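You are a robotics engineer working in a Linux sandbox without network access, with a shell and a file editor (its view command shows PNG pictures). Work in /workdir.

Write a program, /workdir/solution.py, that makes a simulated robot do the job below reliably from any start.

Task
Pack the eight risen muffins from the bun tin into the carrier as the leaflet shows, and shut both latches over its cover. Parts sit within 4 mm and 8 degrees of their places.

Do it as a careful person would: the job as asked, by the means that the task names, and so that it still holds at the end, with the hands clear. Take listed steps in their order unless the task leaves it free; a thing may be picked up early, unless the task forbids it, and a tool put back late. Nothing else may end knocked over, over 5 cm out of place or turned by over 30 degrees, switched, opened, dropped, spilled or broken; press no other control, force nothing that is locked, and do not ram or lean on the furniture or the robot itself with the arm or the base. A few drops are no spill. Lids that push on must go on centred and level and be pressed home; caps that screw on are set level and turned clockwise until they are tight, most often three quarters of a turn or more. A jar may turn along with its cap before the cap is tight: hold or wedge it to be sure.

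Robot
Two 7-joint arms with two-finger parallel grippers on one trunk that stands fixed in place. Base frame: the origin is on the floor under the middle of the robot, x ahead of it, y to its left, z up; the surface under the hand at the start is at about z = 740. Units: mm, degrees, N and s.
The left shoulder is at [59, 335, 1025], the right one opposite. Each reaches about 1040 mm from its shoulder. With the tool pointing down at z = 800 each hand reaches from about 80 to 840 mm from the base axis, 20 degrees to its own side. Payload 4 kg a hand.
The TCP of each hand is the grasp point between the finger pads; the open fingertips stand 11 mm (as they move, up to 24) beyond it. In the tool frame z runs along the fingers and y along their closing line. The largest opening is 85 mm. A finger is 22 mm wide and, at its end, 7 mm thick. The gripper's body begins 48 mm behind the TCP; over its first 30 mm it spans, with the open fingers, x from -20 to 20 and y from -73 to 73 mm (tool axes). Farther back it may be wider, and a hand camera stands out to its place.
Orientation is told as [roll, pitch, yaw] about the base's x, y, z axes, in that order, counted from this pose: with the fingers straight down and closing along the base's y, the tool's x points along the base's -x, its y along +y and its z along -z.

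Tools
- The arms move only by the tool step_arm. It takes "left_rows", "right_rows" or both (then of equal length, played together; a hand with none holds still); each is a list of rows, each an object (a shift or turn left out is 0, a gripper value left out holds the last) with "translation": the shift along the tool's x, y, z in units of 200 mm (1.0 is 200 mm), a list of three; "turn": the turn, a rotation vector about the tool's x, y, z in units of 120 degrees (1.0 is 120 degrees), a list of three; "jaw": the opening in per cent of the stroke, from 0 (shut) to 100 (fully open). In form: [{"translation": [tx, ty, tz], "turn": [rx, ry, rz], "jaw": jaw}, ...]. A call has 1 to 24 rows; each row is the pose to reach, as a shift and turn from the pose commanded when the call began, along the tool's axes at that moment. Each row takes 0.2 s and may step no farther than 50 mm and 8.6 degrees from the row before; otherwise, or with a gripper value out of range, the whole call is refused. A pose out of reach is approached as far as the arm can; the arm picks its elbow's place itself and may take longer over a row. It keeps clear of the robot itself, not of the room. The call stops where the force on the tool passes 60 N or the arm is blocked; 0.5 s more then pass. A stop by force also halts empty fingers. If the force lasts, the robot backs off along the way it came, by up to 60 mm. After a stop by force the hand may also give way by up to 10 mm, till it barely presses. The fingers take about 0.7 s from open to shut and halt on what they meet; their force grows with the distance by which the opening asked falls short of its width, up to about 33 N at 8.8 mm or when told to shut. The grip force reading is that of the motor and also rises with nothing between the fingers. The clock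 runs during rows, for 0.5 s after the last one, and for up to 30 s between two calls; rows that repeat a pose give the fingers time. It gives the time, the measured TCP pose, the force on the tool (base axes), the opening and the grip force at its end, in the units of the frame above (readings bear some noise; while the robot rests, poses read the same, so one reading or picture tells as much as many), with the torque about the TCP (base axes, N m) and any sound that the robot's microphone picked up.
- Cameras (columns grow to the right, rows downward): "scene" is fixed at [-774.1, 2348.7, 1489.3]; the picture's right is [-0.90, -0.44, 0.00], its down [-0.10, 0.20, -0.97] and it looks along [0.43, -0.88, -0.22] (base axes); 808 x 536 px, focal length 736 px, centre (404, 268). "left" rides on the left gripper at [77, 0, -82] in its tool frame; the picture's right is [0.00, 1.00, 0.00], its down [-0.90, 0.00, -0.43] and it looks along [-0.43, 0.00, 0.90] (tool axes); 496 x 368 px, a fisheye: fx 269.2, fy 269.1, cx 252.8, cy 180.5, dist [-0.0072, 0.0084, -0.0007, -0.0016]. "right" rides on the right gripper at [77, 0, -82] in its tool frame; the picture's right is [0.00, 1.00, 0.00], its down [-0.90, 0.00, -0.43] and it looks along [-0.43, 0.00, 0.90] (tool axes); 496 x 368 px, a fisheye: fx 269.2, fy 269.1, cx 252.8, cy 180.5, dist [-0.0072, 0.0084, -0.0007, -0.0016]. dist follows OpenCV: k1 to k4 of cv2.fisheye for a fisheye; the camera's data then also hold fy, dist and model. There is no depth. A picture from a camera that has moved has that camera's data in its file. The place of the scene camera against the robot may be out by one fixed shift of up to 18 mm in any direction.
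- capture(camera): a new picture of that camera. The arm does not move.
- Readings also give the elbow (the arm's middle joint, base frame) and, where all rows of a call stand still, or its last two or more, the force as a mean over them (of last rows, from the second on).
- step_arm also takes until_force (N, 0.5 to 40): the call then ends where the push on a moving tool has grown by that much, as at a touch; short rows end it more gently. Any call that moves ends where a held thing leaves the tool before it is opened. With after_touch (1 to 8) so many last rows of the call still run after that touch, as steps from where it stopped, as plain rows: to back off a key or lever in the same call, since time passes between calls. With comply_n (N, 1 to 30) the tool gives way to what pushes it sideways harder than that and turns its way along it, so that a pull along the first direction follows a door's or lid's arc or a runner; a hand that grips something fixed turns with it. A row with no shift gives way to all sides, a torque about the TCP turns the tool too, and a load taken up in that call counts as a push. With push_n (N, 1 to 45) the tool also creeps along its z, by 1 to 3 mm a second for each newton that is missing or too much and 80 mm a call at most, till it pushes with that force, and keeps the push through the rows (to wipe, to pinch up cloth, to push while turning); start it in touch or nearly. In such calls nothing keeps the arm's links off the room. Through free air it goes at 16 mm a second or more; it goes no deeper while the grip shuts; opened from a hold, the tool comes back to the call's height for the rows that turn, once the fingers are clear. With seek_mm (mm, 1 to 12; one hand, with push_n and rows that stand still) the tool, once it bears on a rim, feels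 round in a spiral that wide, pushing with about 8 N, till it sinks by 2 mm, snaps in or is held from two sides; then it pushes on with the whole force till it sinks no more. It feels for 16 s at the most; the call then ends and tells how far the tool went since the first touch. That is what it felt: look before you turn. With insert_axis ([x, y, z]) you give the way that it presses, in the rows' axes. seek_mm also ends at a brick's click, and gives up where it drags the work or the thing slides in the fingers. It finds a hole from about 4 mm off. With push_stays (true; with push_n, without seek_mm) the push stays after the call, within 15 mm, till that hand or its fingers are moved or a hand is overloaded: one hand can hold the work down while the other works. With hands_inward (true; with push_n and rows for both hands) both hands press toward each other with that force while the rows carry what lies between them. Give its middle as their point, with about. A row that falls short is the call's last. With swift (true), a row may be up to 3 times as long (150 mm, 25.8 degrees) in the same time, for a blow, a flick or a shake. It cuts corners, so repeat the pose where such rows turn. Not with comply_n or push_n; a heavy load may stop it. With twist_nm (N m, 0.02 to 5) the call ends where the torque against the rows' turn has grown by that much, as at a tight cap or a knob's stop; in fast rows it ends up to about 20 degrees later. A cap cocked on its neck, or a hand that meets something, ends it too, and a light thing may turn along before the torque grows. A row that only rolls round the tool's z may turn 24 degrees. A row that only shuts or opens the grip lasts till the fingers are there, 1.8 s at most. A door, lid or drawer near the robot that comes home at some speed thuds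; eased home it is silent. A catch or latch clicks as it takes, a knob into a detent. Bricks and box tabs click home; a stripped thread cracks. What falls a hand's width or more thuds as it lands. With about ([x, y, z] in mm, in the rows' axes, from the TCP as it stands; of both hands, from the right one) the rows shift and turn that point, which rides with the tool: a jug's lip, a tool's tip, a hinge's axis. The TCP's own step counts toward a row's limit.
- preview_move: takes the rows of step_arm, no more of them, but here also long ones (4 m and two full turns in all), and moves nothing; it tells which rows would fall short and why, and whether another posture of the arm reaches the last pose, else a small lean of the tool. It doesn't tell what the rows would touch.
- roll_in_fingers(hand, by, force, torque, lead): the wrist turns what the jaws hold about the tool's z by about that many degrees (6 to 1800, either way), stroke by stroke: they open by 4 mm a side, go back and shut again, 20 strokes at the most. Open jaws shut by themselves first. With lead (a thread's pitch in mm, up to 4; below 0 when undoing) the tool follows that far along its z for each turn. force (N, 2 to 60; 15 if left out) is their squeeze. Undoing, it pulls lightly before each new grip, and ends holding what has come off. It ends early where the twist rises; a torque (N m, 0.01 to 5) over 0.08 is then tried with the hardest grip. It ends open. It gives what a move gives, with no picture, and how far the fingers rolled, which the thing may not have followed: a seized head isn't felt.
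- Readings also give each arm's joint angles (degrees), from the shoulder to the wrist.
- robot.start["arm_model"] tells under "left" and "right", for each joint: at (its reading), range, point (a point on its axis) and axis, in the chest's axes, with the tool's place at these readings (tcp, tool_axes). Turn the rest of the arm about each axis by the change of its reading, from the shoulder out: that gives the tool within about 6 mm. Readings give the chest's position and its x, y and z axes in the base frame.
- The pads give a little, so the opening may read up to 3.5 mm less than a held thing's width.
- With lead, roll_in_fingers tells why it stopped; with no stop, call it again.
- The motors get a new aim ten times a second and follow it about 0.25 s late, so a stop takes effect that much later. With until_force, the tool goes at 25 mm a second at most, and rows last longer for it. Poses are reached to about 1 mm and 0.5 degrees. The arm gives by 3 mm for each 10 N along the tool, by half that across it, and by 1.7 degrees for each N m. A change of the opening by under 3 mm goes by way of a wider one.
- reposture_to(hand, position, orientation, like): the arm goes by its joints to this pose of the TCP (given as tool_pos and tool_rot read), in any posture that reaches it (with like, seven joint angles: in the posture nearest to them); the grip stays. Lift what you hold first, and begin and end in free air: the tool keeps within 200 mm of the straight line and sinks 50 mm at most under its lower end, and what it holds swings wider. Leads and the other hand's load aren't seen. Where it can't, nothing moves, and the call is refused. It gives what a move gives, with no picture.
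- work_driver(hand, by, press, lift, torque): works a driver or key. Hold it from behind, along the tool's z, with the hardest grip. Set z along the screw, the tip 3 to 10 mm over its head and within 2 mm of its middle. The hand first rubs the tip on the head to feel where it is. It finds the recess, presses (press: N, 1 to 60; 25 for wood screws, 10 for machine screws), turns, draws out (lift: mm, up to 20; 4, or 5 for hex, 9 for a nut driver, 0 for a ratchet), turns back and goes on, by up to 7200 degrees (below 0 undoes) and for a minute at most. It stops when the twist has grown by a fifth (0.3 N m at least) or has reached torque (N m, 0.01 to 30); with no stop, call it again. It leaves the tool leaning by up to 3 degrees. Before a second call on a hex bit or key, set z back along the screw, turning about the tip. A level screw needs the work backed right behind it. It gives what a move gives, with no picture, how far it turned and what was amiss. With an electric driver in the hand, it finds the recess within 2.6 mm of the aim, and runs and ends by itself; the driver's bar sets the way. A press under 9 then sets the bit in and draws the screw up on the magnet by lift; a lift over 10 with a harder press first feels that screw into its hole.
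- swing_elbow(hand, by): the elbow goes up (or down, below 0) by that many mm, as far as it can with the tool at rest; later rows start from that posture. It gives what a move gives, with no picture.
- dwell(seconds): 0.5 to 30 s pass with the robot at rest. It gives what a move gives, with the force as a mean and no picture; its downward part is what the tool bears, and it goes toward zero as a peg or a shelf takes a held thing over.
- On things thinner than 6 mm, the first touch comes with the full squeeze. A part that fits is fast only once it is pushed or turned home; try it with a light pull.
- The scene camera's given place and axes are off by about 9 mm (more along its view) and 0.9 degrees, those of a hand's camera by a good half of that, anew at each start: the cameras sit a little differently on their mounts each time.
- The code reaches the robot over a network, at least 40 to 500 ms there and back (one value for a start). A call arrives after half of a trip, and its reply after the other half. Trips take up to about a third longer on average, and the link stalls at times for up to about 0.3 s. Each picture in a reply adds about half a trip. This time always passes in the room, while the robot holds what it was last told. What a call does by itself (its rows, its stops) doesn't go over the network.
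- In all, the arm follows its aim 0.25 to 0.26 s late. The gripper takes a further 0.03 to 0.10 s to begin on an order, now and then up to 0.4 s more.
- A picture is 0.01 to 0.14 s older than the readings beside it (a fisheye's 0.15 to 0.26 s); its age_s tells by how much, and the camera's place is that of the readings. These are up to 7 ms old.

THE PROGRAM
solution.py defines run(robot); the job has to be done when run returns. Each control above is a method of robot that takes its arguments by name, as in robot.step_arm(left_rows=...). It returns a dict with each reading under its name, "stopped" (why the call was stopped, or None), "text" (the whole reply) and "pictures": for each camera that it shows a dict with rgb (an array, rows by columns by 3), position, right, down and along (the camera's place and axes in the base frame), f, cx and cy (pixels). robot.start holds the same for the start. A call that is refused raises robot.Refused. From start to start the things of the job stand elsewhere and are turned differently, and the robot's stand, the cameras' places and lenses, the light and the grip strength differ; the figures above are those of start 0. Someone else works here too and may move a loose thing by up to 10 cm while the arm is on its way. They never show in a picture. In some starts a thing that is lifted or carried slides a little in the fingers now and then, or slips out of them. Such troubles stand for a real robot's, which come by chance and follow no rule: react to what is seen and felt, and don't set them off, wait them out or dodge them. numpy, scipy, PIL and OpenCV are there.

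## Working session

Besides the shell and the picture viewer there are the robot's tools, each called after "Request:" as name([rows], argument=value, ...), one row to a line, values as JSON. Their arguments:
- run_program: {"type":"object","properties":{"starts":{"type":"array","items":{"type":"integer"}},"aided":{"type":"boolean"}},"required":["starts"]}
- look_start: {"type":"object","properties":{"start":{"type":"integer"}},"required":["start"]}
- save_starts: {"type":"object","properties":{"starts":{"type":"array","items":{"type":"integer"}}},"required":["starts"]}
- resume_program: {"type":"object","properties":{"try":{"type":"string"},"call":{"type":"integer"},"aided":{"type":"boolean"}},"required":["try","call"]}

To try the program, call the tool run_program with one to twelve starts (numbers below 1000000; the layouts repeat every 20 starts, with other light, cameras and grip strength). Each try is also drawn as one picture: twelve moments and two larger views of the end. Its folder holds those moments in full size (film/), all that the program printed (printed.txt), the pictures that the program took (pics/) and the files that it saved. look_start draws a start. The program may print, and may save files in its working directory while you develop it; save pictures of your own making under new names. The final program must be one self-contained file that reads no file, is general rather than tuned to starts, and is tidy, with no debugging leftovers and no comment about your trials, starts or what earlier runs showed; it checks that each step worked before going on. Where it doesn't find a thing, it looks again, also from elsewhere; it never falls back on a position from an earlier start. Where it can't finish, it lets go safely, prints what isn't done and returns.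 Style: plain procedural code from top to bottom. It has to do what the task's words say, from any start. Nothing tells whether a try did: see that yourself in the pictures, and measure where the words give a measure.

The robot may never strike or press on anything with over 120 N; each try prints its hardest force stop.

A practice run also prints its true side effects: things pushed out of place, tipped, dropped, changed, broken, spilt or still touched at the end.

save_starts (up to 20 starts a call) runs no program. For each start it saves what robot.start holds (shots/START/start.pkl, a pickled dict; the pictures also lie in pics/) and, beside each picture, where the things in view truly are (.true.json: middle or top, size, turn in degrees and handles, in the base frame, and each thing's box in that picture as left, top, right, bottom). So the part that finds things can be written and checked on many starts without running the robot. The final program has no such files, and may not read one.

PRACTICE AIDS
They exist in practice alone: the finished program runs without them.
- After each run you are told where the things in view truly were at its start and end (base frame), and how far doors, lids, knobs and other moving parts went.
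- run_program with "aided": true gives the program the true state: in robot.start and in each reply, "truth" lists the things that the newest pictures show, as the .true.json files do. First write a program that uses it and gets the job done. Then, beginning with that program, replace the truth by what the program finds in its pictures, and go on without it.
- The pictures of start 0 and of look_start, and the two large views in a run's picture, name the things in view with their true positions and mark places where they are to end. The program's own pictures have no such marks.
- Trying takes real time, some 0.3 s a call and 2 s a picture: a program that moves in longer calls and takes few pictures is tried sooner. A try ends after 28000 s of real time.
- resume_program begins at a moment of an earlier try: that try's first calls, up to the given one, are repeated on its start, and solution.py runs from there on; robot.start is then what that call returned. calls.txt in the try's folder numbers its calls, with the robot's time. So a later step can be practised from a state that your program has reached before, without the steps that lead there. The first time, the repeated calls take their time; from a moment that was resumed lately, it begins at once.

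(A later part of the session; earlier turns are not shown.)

View /workdir/v/a.png

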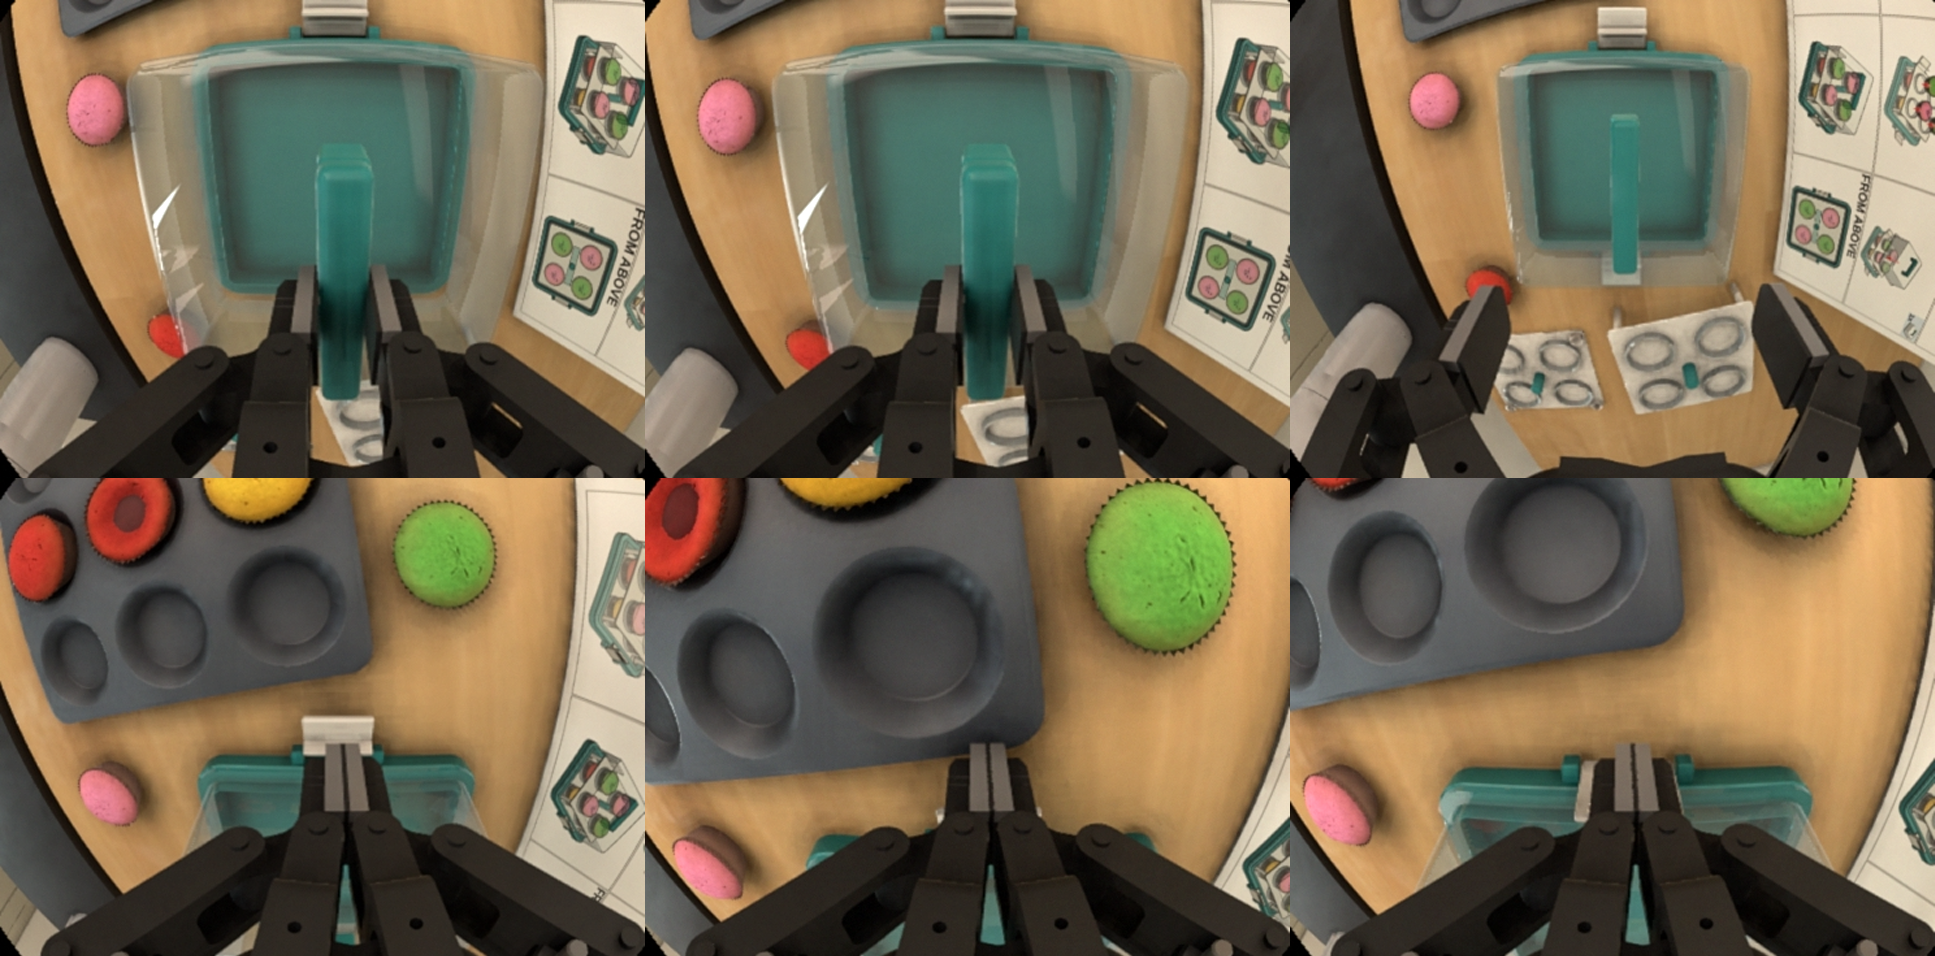

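View /workdir/v/b.png

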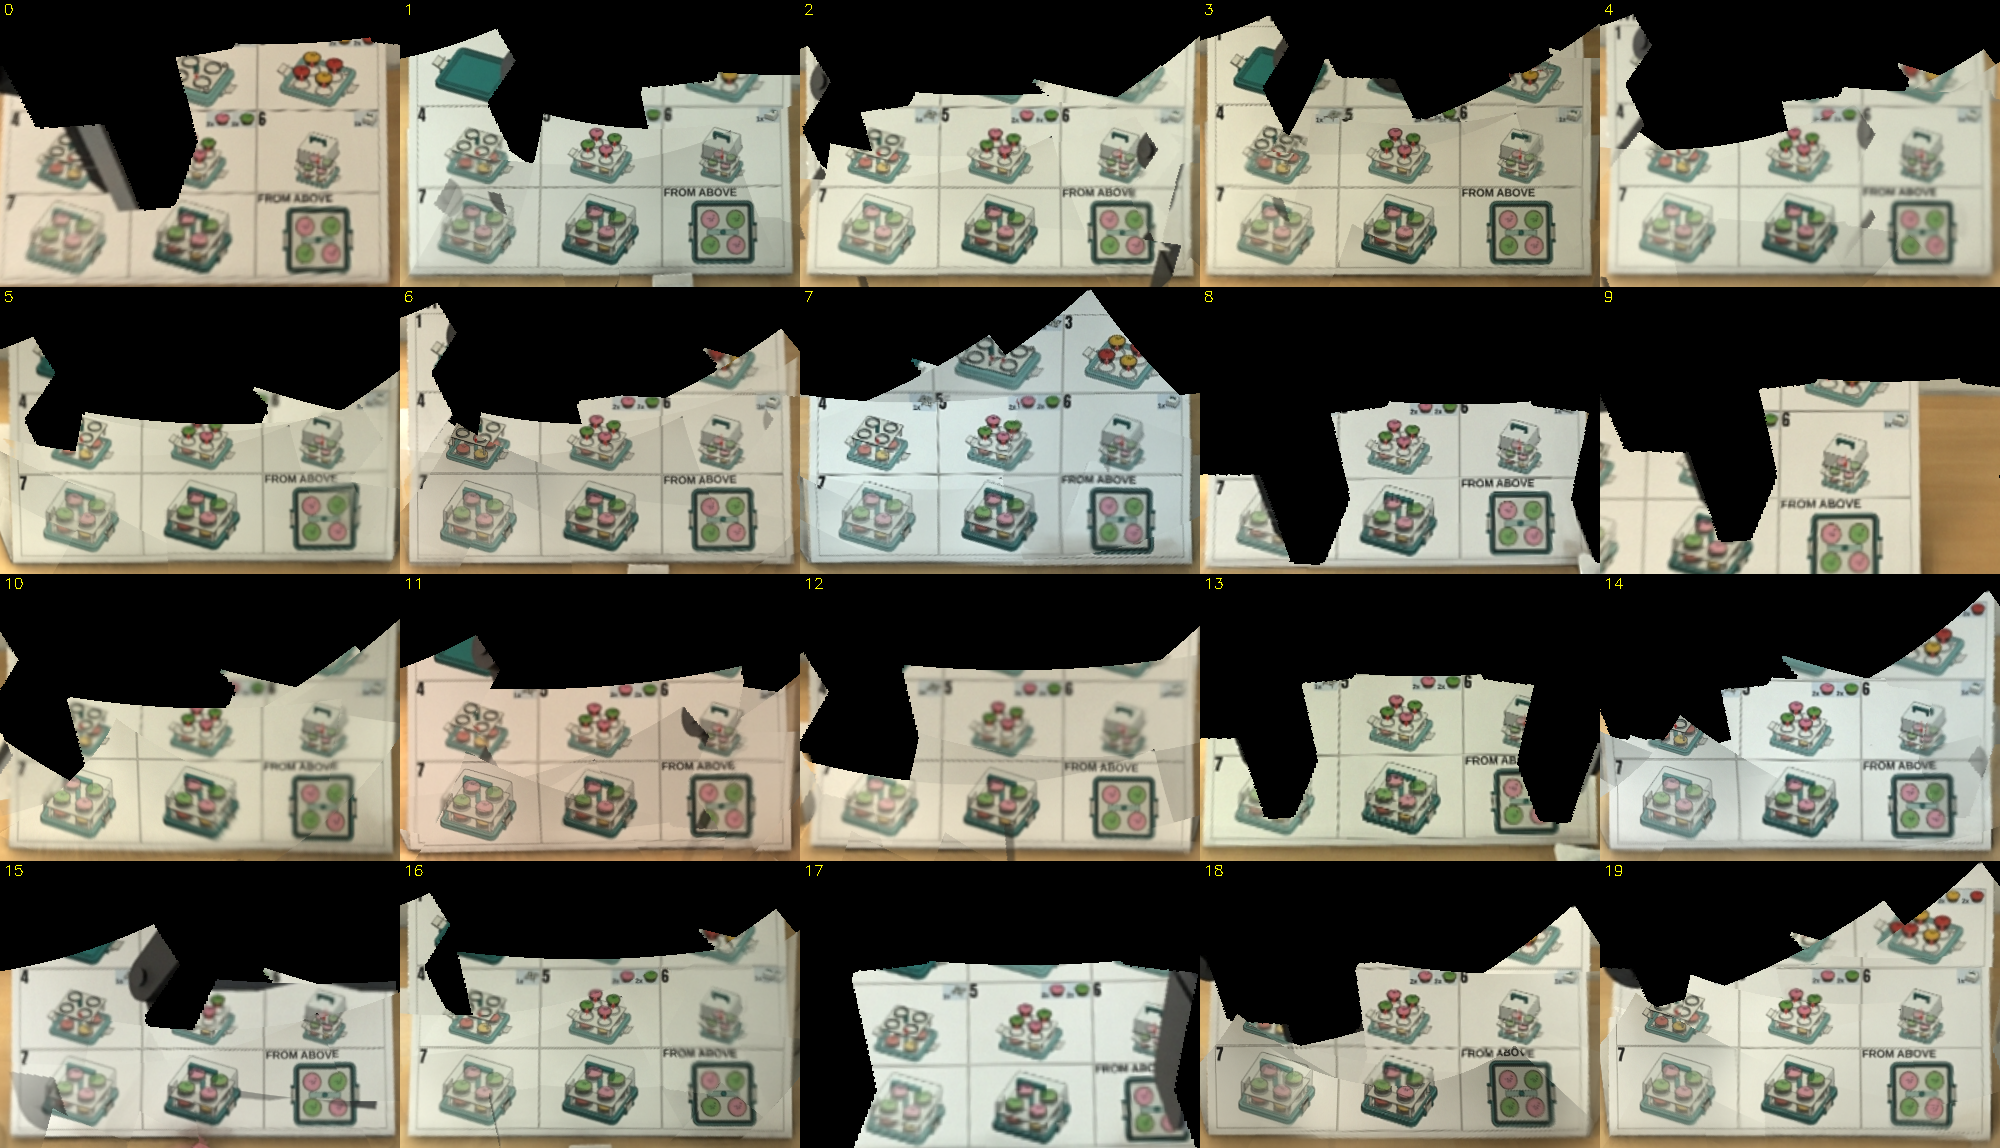

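```bash
cd /workdir; ls; cat src/motion.py; cat src/vision.py
```

```text
ba.py
c1.py
dev.py
kin.py
lib0.py
mont.py
mounts.pkl
pics
proto.py
proto_lib.py
runs
shots
solution.py
src
start0
summ.py
t1.py
t2.py
t3.py
t4.py
t5.py
t6.py
t7.py
up.py
v
vis0.py
import types

import cv2
import numpy as np
from scipy.optimize import least_squares
from scipy.spatial.transform import Rotation

TABLE = 740.0
UP = np.array([0.0, 0.0, 1.0])
SHOULDER = {'right': np.array([59.0, -335.0, 1025.0]), 'left': np.array([59.0, 335.0, 1025.0])}
CAMERA = np.array([77.0, 0.0, -82.0])
S = types.SimpleNamespace()


def rot(e):
    return Rotation.from_euler('xyz', e, degrees=True).as_matrix() @ np.diag([-1.0, 1.0, -1.0])


def wrap(a, period=360.0):
    return (a + period / 2) % period - period / 2


def measured(hand='right'):
    e = np.array(S.reply[hand + '_tool_rot'], float)
    e[2] = S.aim[hand][1][2] + wrap(e[2] - S.aim[hand][1][2])
    return np.array(S.reply[hand + '_tool_pos'], float), e


def azimuth(p, hand='right'):
    return np.degrees(np.arctan2(p[1] - SHOULDER[hand][1], p[0] - SHOULDER[hand][0]))


def follow(way, hand='right', jaw=None, **guard):
    while way:
        part, way = way[:24], way[24:]
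        p0, R0 = S.aim[hand][0], rot(S.aim[hand][1])
        rows = [{'translation': list(R0.T @ (p - p0) / 200),
                 'turn': list(Rotation.from_matrix(R0.T @ rot(e)).as_rotvec(degrees=True) / 120)} for p, e in part]
        if jaw is not None:
            rows = [dict(row, jaw=jaw / 0.85) for row in rows]
        S.reply = S.robot.step_arm(**{hand + '_rows': rows}, **guard)
        S.aim[hand] = part[-1]
        p, e = measured(hand)
        if S.reply['stopped'] or 'out of reach' in S.reply['text']:
            S.aim[hand] = (p, e)
            return False
        if not way:
            S.aim[hand] = (0.75 * part[-1][0] + 0.25 * p, 0.75 * part[-1][1] + 0.25 * e)
    return True


def line(a, b, step=45.0):
    n = int(np.ceil(max(np.linalg.norm(b[0] - a[0]) / step, np.abs(b[1] - a[1]).sum() / 8, 1)))
    return [(a[0] + (b[0] - a[0]) * i / n, a[1] + (b[1] - a[1]) * i / n) for i in range(1, n + 1)]


def move(p, e=None, hand='right', jaw=None, step=45.0, rest=2, **guard):
    goal = (np.array(p, float), S.aim[hand][1] if e is None else np.array(e, float))
    return follow(line(S.aim[hand], goal, step) + [goal] * rest, hand, jaw, **guard)


# ---------------------------------------------------------------- cameras and colours

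def camera(view, mount=None):
    """Place and axes of the hand camera, corrected by the error of its mount."""
    mount = S.mount if mount is None else mount
    return view['position'] + mount[:3] @ view['axes'], cv2.Rodrigues(np.radians(mount[3:]))[0] @ view['axes']


def project(view, points, mount=None):
    centre, axes = camera(view, mount)
    q = (points - centre) @ axes.T
    r = np.hypot(q[..., 0], q[..., 1]) + 1e-9
    t = np.minimum(np.arctan2(r, q[..., 2]), 1.4)
    s = t * np.polyval([*view['dist'][::-1], 1], t * t) / r
    return np.stack([view['cx'] + view['f'] * s * q[..., 0], view['cy'] + view['fy'] * s * q[..., 1]], -1)


def sample(image, pixels):
    pixels = pixels.astype(np.float32)
    return cv2.remap(image, pixels[..., 0], pixels[..., 1], cv2.INTER_LINEAR)


def hide(view, points, grow):
    """Mark what lies behind the hull of these points as not seen."""
    hull = cv2.convexHull(project(view, points).astype(np.int32))
    cv2.fillConvexPoly(view['seen'], hull, 0)
    cv2.polylines(view['seen'], [hull], True, 0, 2 * grow)


def fingertip(gap):
    return np.interp(gap, [0, 13, 34, 53, 59, 85], [23.9, 24.3, 23.1, 20.3, 19.2, 10.9])


def make_view(picture, pose, gap):
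    u, _, vt = np.linalg.svd(np.array([picture['right'], picture['down'], picture['along']]))
    view = dict(picture, axes=u @ vt, position=np.array(picture['position'], float),
                rgb=picture['rgb'].astype(np.float32), seen=np.zeros(picture['rgb'].shape[:2], np.float32))
    view['seen'][4:-30, 8:-8] = 1
    end = fingertip(gap)
    for side in (-1, 1):
        for xs, ys, zs in (((-12, 12), (gap / 2, gap / 2 + 8), (end - 40, end)),
                           ((-14, 14), (gap / 2, gap / 2 + 22), (end - 65, end - 37)),
                           ((-20, 20), (15, gap / 4 + 52), (-78, end - 60))):
            box = np.array([[x, side * y, z] for x in xs for y in ys for z in zs])
            hide(view, pose[0] + box @ rot(pose[1]).T, 3)
    return view


def balance(views):
    """Gains that bring the wooden table to a fixed colour, whatever the light."""
    pixels = np.concatenate([view['rgb'][20:200:3, 100:400:3].reshape(-1, 3) for view in views]) + 1
    wood = (pixels[:, 0] > 1.3 * pixels[:, 2]) & (pixels[:, 0] > 1.05 * pixels[:, 1]) & (pixels.sum(1) > 80)
    return (np.array([170, 135, 88]) / np.median(pixels[wood], 0)).astype(np.float32)


def is_colour(rgb, colour):
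    r, g, b = np.moveaxis(rgb * S.gain + 2, -1, 0)
    warm, cold = np.log(r / g), np.log(b / g)
    if colour == 'teal':
        return (warm < -0.25) & (cold > -0.4) & (cold < 0.15) & (g > 15)
    if colour == 'green':
        return (warm < -0.12) & (cold < -0.55) & (g > 30)
    if colour == 'yellow':
        return (warm > 0.05) & (warm < 0.55) & (cold < -0.8) & (g > 40)
    if colour == 'red':
        return (warm > 0.8) & (cold < 0.1) & (r > 50)
    if colour == 'pink':
        return (warm > 0.34) & (warm < 0.85) & (cold > -0.1) & (r > 60)
    if colour == 'tin':
        return (np.abs(warm) < 0.2) & (cold > -0.2) & (g < 130)
    return (np.abs(warm - 0.02) < 0.15) & (cold > -0.27) & (cold < 0.05) & (g > 70)


def mask(view, colour):
    if colour not in view:
        view[colour] = is_colour(cv2.GaussianBlur(view['rgb'], (3, 3), 0.7), colour).astype(np.float32)
    return view[colour]


# ---------------------------------------------------------------- coarse search by templates

def layers(name, u, v):
    """Template of a thing, seen from above: (colour, height, where it is, where it is not, weight)."""
    u, v = np.abs(u), np.abs(v)
    square, r = np.maximum(u, v), np.hypot(u, v)
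    if name == 'base':
        return [('teal', 14, (square > 82) & (square < 93) & (r < 122), (square > 99) & (square < 111), 0.75),
                ('white', 15, (u > 106) & (u < 127) & (v < 17), (v > 106) & (v < 127) & (u < 17), 0.25)]
    if name in SLAB:
        return [('white', SLAB[name], (square < 75) & (square > 62), (square > 81) & (square < 92), 0.7),
                ('teal', SLAB[name] + 24, r < 7, (r > 16) & (r < 30), 0.3)]
    if name == 'cover':
        return [('teal', 118, (u < 45) & (v < 6), ((u > 53) | (v > 13)) & (u < 66) & (v < 28), 1.0)]
    if name == 'leaflet':
        return [('white', 3, (u < 14) & (v < 200), (u < 14) & (v > 218) & (v < 250), 1.0)]
    return [(name, 25, r < 22, (r > 31) & (r < 38), 1.0)]


def chart(views, colour, grid, z):
    """Map of a colour on a level plane: 1 where it is seen, -1 where it is not, 0 where unknown."""
    points = np.dstack([grid, np.full(grid.shape[:2], z)])
    total, weight = np.zeros(grid.shape[:2], np.float32), np.full(grid.shape[:2], 0.003, np.float32)
    for view in views:
        pixels, ray = project(view, points), points - camera(view)[0]
        w = sample(view['seen'], pixels) * np.float32(ray[..., 2] ** 2 / np.sum(ray * ray, -1)) ** 3
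        total += w * (2 * sample(mask(view, colour), pixels) - 1)
        weight += w
    return total / weight


def search(name, views, area, lift=0.0, cell=3.0):
    """Best matches of a thing's template in an area (x0, x1, y0, y1), as (score, pose), best first."""
    half = int(np.ceil({'base': 160, 'cover': 72}.get(name, 132 if name in SLAB else 39) / cell))
    xs, ys = (np.arange(a - half * cell, b + (half + 1) * cell, cell) for a, b in (area[:2], area[2:]))
    grid = np.stack(np.meshgrid(xs, ys), -1)
    x, y = np.meshgrid(*[np.arange(-half, half + 1) * cell] * 2)
    charts = [chart(views, colour, grid, TABLE + lift + z) for colour, z, *_ in layers(name, x, y)]
    angles = np.arange(0, 1 if name in COLOURS else 90 if name in SLAB else 180, 3.0)
    scores = []
    for a in np.radians(angles):
        parts = layers(name, x * np.cos(a) + y * np.sin(a), y * np.cos(a) - x * np.sin(a))
        scores.append(sum(cv2.matchTemplate(found, np.float32(w / 2 * (on / on.sum() - off / off.sum())), cv2.TM_CCORR)
                          for found, (_, _, on, off, w) in zip(charts, parts)))
    best, turn, grid = np.max(scores, 0), np.argmax(scores, 0), grid[half:-half, half:-half]
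    matches = []
    for _ in range(4):
        i = np.unravel_index(best.argmax(), best.shape)
        matches.append((best[i], np.array([*grid[i], TABLE + lift, angles[turn[i]], 0.0, 0.0])))
        best[np.linalg.norm(grid - grid[i], axis=-1) < (45 if name in COLOURS else 120)] = -2
    return matches


# ---------------------------------------------------------------- fine fit of outlines

def slab(half_u, half_v, corner, *heights):
    a = np.radians([90 * k + d for k in range(4) for d in (0.01, 22.5, 45, 67.5, 89.99)])
    u = np.sign(np.cos(a)) * (half_u - corner) + corner * np.cos(a)
    v = np.sign(np.sin(a)) * (half_v - corner) + corner * np.sin(a)
    return np.vstack([np.c_[u, v, np.full(len(a), z)] for z in heights])


def lathe(*profile):
    a = np.radians(np.arange(0, 360, 10))
    return np.vstack([np.c_[r * np.cos(a), r * np.sin(a), np.full(len(a), z)] for r, z in profile])


COLOURS = ('yellow', 'red', 'pink', 'green')
SLAB = {'flat deck': 3.5, 'legged deck': 50.0}
SHAPES = {'base': ('teal', np.vstack([slab(94.8, 94.8, 20, 0, 15.5), slab(86, 86, 8, 23)])),
          'flat deck': ('white', slab(77.4, 77.4, 6, 0, 3.5)),
          'legged deck': ('white', slab(77.4, 77.4, 6, 48, 50)),
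          'cover': ('teal', slab(47.2, 7.4, 1, 111, 121)),
          **{colour: (colour, lathe((26.3, 22), (24, 26), (18, 30), (8, 33))) for colour in COLOURS}}


def turned(q):
    """Rotation of a pose (x, y, z, yaw, tilt about x, tilt about y)."""
    return cv2.Rodrigues(np.radians([q[4], q[5], 0.0]))[0] @ cv2.Rodrigues(np.radians([0.0, 0.0, q[3]]))[0]


def put(points, q):
    return points @ turned(q).T + q[:3]


def edges(view, name, q, reach):
    """Look for the outline within reach (pixels) of where the pose puts it.

    Gives the points of the shape, the pixels found for them, their normals and how many were in sight."""
    colour, shape = SHAPES[name]
    rays = put(shape, q) - camera(view)[0]
    plane = np.linalg.svd(rays.mean(0)[None])[2]
    hull = cv2.convexHull(np.float32(1000 * (rays @ plane[1:].T) / (rays @ plane[:1].T)), returnPoints=False).ravel()
    a, b = shape[hull], shape[np.roll(hull, -1)]
    length = np.linalg.norm(b - a, axis=1) + 1e-9
    ends = np.cumsum(length)
    at = np.arange(0.5, ends[-1], 3.0 if ends[-1] > 300 else 1.5)
    k = np.searchsorted(ends, at)
    along = (b - a)[k] / length[k, None]
    points = b[k] - along * (ends[k] - at)[:, None]
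    pixels = project(view, put(points, q))
    tangent = project(view, put(points + 0.1 * along, q)) - pixels
    tangent /= np.linalg.norm(tangent, axis=1)[:, None] + 1e-9
    normal = tangent[:, ::-1] * [1, -1]
    normal *= np.sign(np.sum(normal * (pixels - project(view, put(shape.mean(0), q))), 1))[:, None]
    steps = np.arange(-reach - 2.5, reach + 2.6, 0.5)
    across = pixels[:, None] + normal[:, None] * steps[:, None]
    profile = sum(sample(view['rgb'], across + shift * tangent[:, None]) for shift in (-1, 0, 1)) / 3
    slope = cv2.GaussianBlur(np.linalg.norm((profile[:, :-2] - profile[:, 2:]) * S.gain, axis=-1), (5, 1), 1.0)
    inside = is_colour(profile, colour)
    merit = np.where(inside[:, :-10] & ~inside[:, 10:], slope[:, 4:-4], 0)
    rows, best = np.arange(len(points)), merit.argmax(1) + 4
    before, peak, after = (slope[rows, best + d] for d in (-1, 0, 1))
    offset = steps[best + 1] + 0.25 * (before - after) / np.minimum(before - 2 * peak + after, -1e-6)
    in_sight = sample(view['seen'], across)[rows, np.where(merit.max(1) > 0, best + 1, len(steps) // 2)] > 0.99
    good = in_sight & (merit.max(1) > 4) & (peak >= before) & (peak >= after)
    return points[good], (pixels + normal * offset[:, None])[good], normal[good], in_sight.sum()


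def fit(name, q, views, slack, reaches=(9, 5, 3, 2), mount_slack=0.0):
    """Fit a pose to the outlines in the views. The columns of slack are the ways it may change.

    Gives the pose, the camera mount and the share of the visible outline that matches."""
    q0, mount0, slack = np.array(q, float), S.mount, np.array(slack, float).reshape(6, -1)
    n = slack.shape[1]
    give = mount_slack * np.array([5, 5, 5, 0.6, 0.6, 0.6])
    x = np.zeros(n + (6 if mount_slack else 0))

    def unpack(x):
        return q0 + slack @ x[:n], mount0 + (give * x[n:] if mount_slack else 0)

    def misses(x):
        q, mount = unpack(x)
        return np.concatenate([np.sum((project(view, put(points, q), mount) - pixels) * normal, 1)
                               for view, (points, pixels, normal, _) in zip(views, found)])

    for reach in reaches:
        q, S.mount = unpack(x)
        found = [edges(view, name, q, reach) for view in views]
        S.mount = mount0
        soft = reach / 5
        x = least_squares(lambda x: np.r_[soft * np.arcsinh(misses(x) / soft * 2) / 2, x], x, max_nfev=12).x
    return *unpack(x), np.sum(np.abs(misses(x)) < 1.0) / max(sum(f[3] for f in found), 30)
```

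```bash
cd /workdir; cat src/collect.py; cat src/rp.py; cat dev.py; cat t4.py; cat kin.py; cat t5.py
```

```text
import pickle
def snap(tag):
    r=S.robot.capture(camera='right')
    pickle.dump(dict(tag=tag,pic=r['pictures']['right'],pose=measured(),aim=S.aim['right'],truth=r.get('truth'),gap=S.reply['right_finger_gap'],joints=S.reply['right_joint angles']),open('shots.pks','ab'))
def cam(c,e,tag):
    ok=move(np.array(c,float)-rot(e)@CAMERA,e)
    if not ok: print(tag,c,e,S.reply['stopped'],[l for l in S.reply['text'].split('\n') if 'reach' in l])
    snap(tag)
    return ok
def run(robot):
    S.robot,S.reply=robot,robot.start
    S.aim={h:(np.array(S.reply[h+'_tool_pos'],float),np.array(S.reply[h+'_tool_rot'],float)) for h in SHOULDER}
    T={}
    S.aim['right'][1][2]+=360*round((S.reply['right_joint angles'][6]-165+azimuth(S.aim['right'][0])-S.aim['right'][1][2])/360)
    move([260,560,1080],[0,0,90],'left',rest=0)
    move([430,-200,1040],[0,10,np.clip(S.aim['right'][1][2],-280,-60)],rest=0)
    for c,e in [((480,110,1170),(0,22,-80)),((330,170,1170),(0,22,-135)),((480,-100,1190),(0,18,-170)),((330,-330,1200),(0,18,-180)),((470,-590,1190),(0,18,-215)),((350,-600,1190),(0,15,-260))]:
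        cam(c,e,'survey')
        for t in S.robot.capture(camera='scene')['truth'] if 0 else []: T[t['name']]=t
    with open('shots.pks','rb') as f:
        try:
            while 1:
                for t in pickle.load(f)['truth']: T[t['name']]=t; T[t['name'],tuple(t['centre'])]=t
        except EOFError: pass
    h=np.array(T['carrier cover']['centre']); cam([h[0],h[1],1050],(0,10,azimuth(h)-215),'cover')
    b=np.array(T['carrier base']['centre']); a=azimuth(b)
    for dy,hh,off,p in [(-270,290,0,15),(-190,230,60,0),(-110,330,30,15),(-30,220,80,0)]:
        y=a+dy; d=np.array([np.cos(np.radians(y)),np.sin(np.radians(y)),0])
        cam(np.array([b[0],b[1],740+hh])-off*d,(0,p,y),'base')
    move(S.aim['right'][0]+[0,0,80])
    for n,z in [('flat deck',900),('legged deck',945)]:
        p=T[n]['centre']; move([p[0],p[1],z],(0,0,azimuth(p)-150)); snap(n)
    M=[t for k,t in T.items() if isinstance(k,tuple) and 'muffin' in k[0]]
    seen=set()
    for t in sorted(M,key=lambda t:t['centre'][1]):
        p=np.array(t['centre'],float); d=np.hypot(*(p-SHOULDER['right'])[:2])
        if t['name'] in seen or d>720 or p[0]>600: continue
        seen.add(t['name']); pitch=np.degrees(np.arcsin(np.clip((d-670)/309,0,1)))
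        e=(0,pitch,azimuth(p)-180)
        move([p[0],p[1],762+100]-14*rot(e)[:,2],e); snap(t['name'])
def rp(p,e,like=None):
    a=azimuth(p); like=like or [a-30,30,-40,90,20,65,150-a+e[2]]
    S.reply=S.robot.reposture_to(hand='right',position=[float(x) for x in p],orientation=[float(wrap(x)) for x in e],like=[float(x) for x in like])
    S.aim['right']=(np.array(p,float),np.array(e,float))
def go(way,**k):
    follow(way,**k); S.aim['right']=way[-1]; return np.r_[measured()[0]-way[-1][0],measured()[1]-way[-1][1]]
def run(robot):
    S.robot,S.reply=robot,robot.start
    S.aim={h:(np.array(S.reply[h+'_tool_pos'],float),np.array(S.reply[h+'_tool_rot'],float)) for h in SHOULDER}
    move([260,560,1080],[0,0,90],'left',rest=0)
    rng=np.random.default_rng(0); c=np.array([440,-150,900.]); e=np.array([0,10,-150.])
    move(c,e); E={}
    def add(k,v): E.setdefault(k,[]).append(v)
    for n in range(8):
        p=c+rng.normal(0,3,3); t=S.reply['time_s']; rp(p,e,S.reply['right_joint angles']); add('rp',np.r_[measured()[0]-p,measured()[1]-e]); add('t',[S.reply['time_s']-t])
        add('down1',go(line(S.aim['right'],(p-[0,0,12],e),1.0),until_force=3))
        add('still',go([S.aim['right']]*3))
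        add('up',go([(p,e)]*3))
        add('down2',go(line(S.aim['right'],(p-[0,0,12],e),2.0)))
        add('upslow',go(line(S.aim['right'],(p,e),3.0)))
        q=p+rng.normal(0,2,3); add('small',go([(q,e)]*3))
        add('smallslow',go(line(S.aim['right'],(p,e),0.5)))
    for k,v in E.items():
        v=np.array(v); print(k,v.mean(0).round(2),v.std(0).round(2))
    print(np.array([E[k][3] for k in E if k!='t']).round(1))
import pickle,glob,numpy as np,cv2
from mont import mont
def load(f):
    o=[]
    with open(f,'rb') as h:
        try:
            while 1:o.append(pickle.load(h))
        except EOFError: return o
SETS={int(f.split('start')[1].split('/')[0]):f for f in sorted(glob.glob('/workdir/runs/009*/shots.pks'))+sorted(glob.glob('/workdir/runs/010*/shots.pks'))}
def truth(sh):
    T={}
    for x in sh:
        for t in x['truth'] or []: T[t['name'],tuple(t['centre'])]=t
    return list(T.values())
def bgr(p,g=None):
    i=p['rgb'][...,::-1].astype(np.float32); return np.clip(i*(g or 235/np.percentile(i,99.5)),0,255).astype(np.uint8)
from dev import *
import time
exec(open('src/motion.py').read()+open('src/vision.py').read())
def prep(s,tags=None):
    sh=load(SETS[s]); S.mount=np.zeros(6)
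    V=[dict(make_view(x['pic'],x['pose'],x['gap']),tag=x['tag']) for x in sh]; S.gain=balance(V[:6]); return sh,V,truth(sh)
NM={'base':'carrier base','cover':'carrier cover'}
def tr(T,n): return [t for t in T if t['name']==NM.get(n,n if 'deck' in n else f'small {n} muffin')]
def err(q,T,n):
    t=min(tr(T,n),key=lambda t:np.hypot(*(q[:2]-t['centre'][:2])))
    return np.r_[q[:2]-t['centre'][:2],0 if n in COLOURS else wrap(q[3]-t['yaw'],90 if n in SLAB else 180)]
if __name__=='__main__':
  for s in SETS:
    sh,V,T=prep(s); t0=time.time(); o=''
    for n in SHAPES:
        m=search(n,V[:6],(170,780,-900,460))
        o+=' | '+n[:4]+' '+' '.join('%.2f(%d%s)'%(sc,min(99,np.hypot(*err(q,T,n)[:2])),'' if n in COLOURS or k else ',%d'%err(q,T,n)[2]) for k,(sc,q) in enumerate(m[:4 if n=='red' else 3 if n in COLOURS else 2]))
    print(s,o,'%.1fs'%(time.time()-t0))
def old(r):
    sh=pickle.load(open(f'runs/{r}_start0/shots.pkl','rb')); S.mount=np.array([-3.9,5.2,4.1,.25,.18,-.19])
    for x in sh: x['pose']=(x['pose'][0],Rotation.from_matrix(x['pose'][1]@np.diag([-1.,1,-1])).as_euler('xyz',degrees=True))
    V=[make_view(x['pic'],x['pose'],x['gap']) for x in sh]; S.gain=balance(V[:1]); return sh,V
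import sys; sys.path.insert(0,'src')
from dev import *
from motion import rot,line,Rotation
def mk(s,h='right'):
    d=pickle.load(open(f'/workdir/shots/{s}/start.pkl','rb')); m=d['arm_model'][h]
    P=np.array(m['point'])+[0,0,1024.8];A=np.array(m['axis']);A/=np.linalg.norm(A,axis=1)[:,None];at=np.array(m['at']);T=np.array(m['tcp'])+[0,0,1024.8];R0=np.array(m['tool_axes']).T
    def fk(q):
        R=np.eye(3);t=np.zeros(3);ps=[];ax=[]
        for i in range(7):
            p=R@P[i]+t;a=R@A[i];ps.append(p);ax.append(a)
            Q=Rotation.from_rotvec(a*np.radians(q[i]-at[i])).as_matrix();R=Q@R;t=Q@(t-p)+p
        x=R@T+t;ps=np.array(ps);ax=np.array(ax)
        return x,R@R0,np.vstack([np.cross(ax,x-ps).T/1000,ax.T]),ps
    return fk,at,d
def track(fk,q,way,w=np.ones(7)):
    q=np.array(q,float)
    for p,e in way:
        for _ in range(3):
            x,R,J,_p=fk(q); err=np.r_[(p-x)/1000,Rotation.from_matrix(rot(e)@R.T).as_rotvec()]
            Jw=J*w; q+=np.degrees(w*(Jw.T@np.linalg.solve(Jw@Jw.T+1e-5*np.eye(6),err)))
    return q
if __name__=='__main__':
  for s in (16,5):
    fk,at,d=mk(s); sh=load(SETS[s])
    for a,b in zip(sh,sh[1:11]):
        q=track(fk,a['joints'],line(a['pose'],b['pose'],20))
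        print(q.round(),np.array(b['joints']).round(),fk(b['joints'])[3][3].round(),(fk(b['joints'])[0]-b['pose'][0]).round())
from t4 import *
import t4
np.set_printoptions(suppress=True,linewidth=200)
LEVEL=np.eye(6)[:,[0,1,3]]*[10,10,5]; XY=np.eye(6)[:,:2]*10; XYZ=np.eye(6)[:,:3]*10
FULL=np.eye(6)*[10,10,10,5,3,3]
mounts={};E={}
for s in SETS:
    sh,V,T=prep(s); t0=time.time()
    q=search('base',V[:6],(170,780,-500,200))[0][1]
    B=[v for v in V if v['tag']=='base']
    q1,m1,sup=fit('base',q,B,LEVEL,(20,12,6,3,2,2),1.0)
    S.mount=m1; mounts[s]=m1
    q2,m2,sup2=fit('base',q1,B+V[2:4],LEVEL,(3,2),1.0)
    o=f'{s} m {m1.round(2)} {(m2-m1).round(1)} {sup:.2f} {err(q1,T,"base").round(1)} {time.time()-t0:.1f}s'
    E.setdefault('base',[]).append(np.r_[err(q1,T,'base'),sup])
    for v in B:
        q,_,sup=fit('base',q1,[v],FULL); E.setdefault('base1',[]).append(np.r_[q-q1,sup])
    for v in V:
        n=v['tag'].replace('small ','').replace(' muffin','')
        if n not in SHAPES or n=='base': continue
        p=np.array(sh[V.index(v) if 0 else [id(x) for x in V].index(id(v))]['pose'][0])
        sc,q=search(n,[v],(p[0]-110,p[0]+110,p[1]-110,p[1]+110))[0]
        if sc<0.6: o+=f' MISS {n} {sc:.2f}'; continue
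        if n in COLOURS:
            t=min(tr(T,n),key=lambda t:np.hypot(*(q[:2]-t['centre'][:2]))); q[2]=t['foot_top_z'][0]
        q,_,sup=fit(n,q,[v],XY if n in COLOURS else LEVEL)
        qq,_,sup2=fit(n,q,[v],XYZ if n in COLOURS else FULL,(3,2,2))
        e=err(q,T,n); R=rot(sh[[id(x) for x in V].index(id(v))]['pose'][1]); e[:2]=R[:2,:2].T@e[:2]
        E.setdefault(n,[]).append(np.r_[e,sc,sup,(qq-q)[[2,4,5]],sup2])
    print(o)
pickle.dump(mounts,open('mounts.pkl','wb'))
for n,v in E.items(): v=np.array(v); print(n,len(v),'\n mean',v.mean(0).round(2),'\n std ',v.std(0).round(2),'\n min ',v.min(0).round(2))
```

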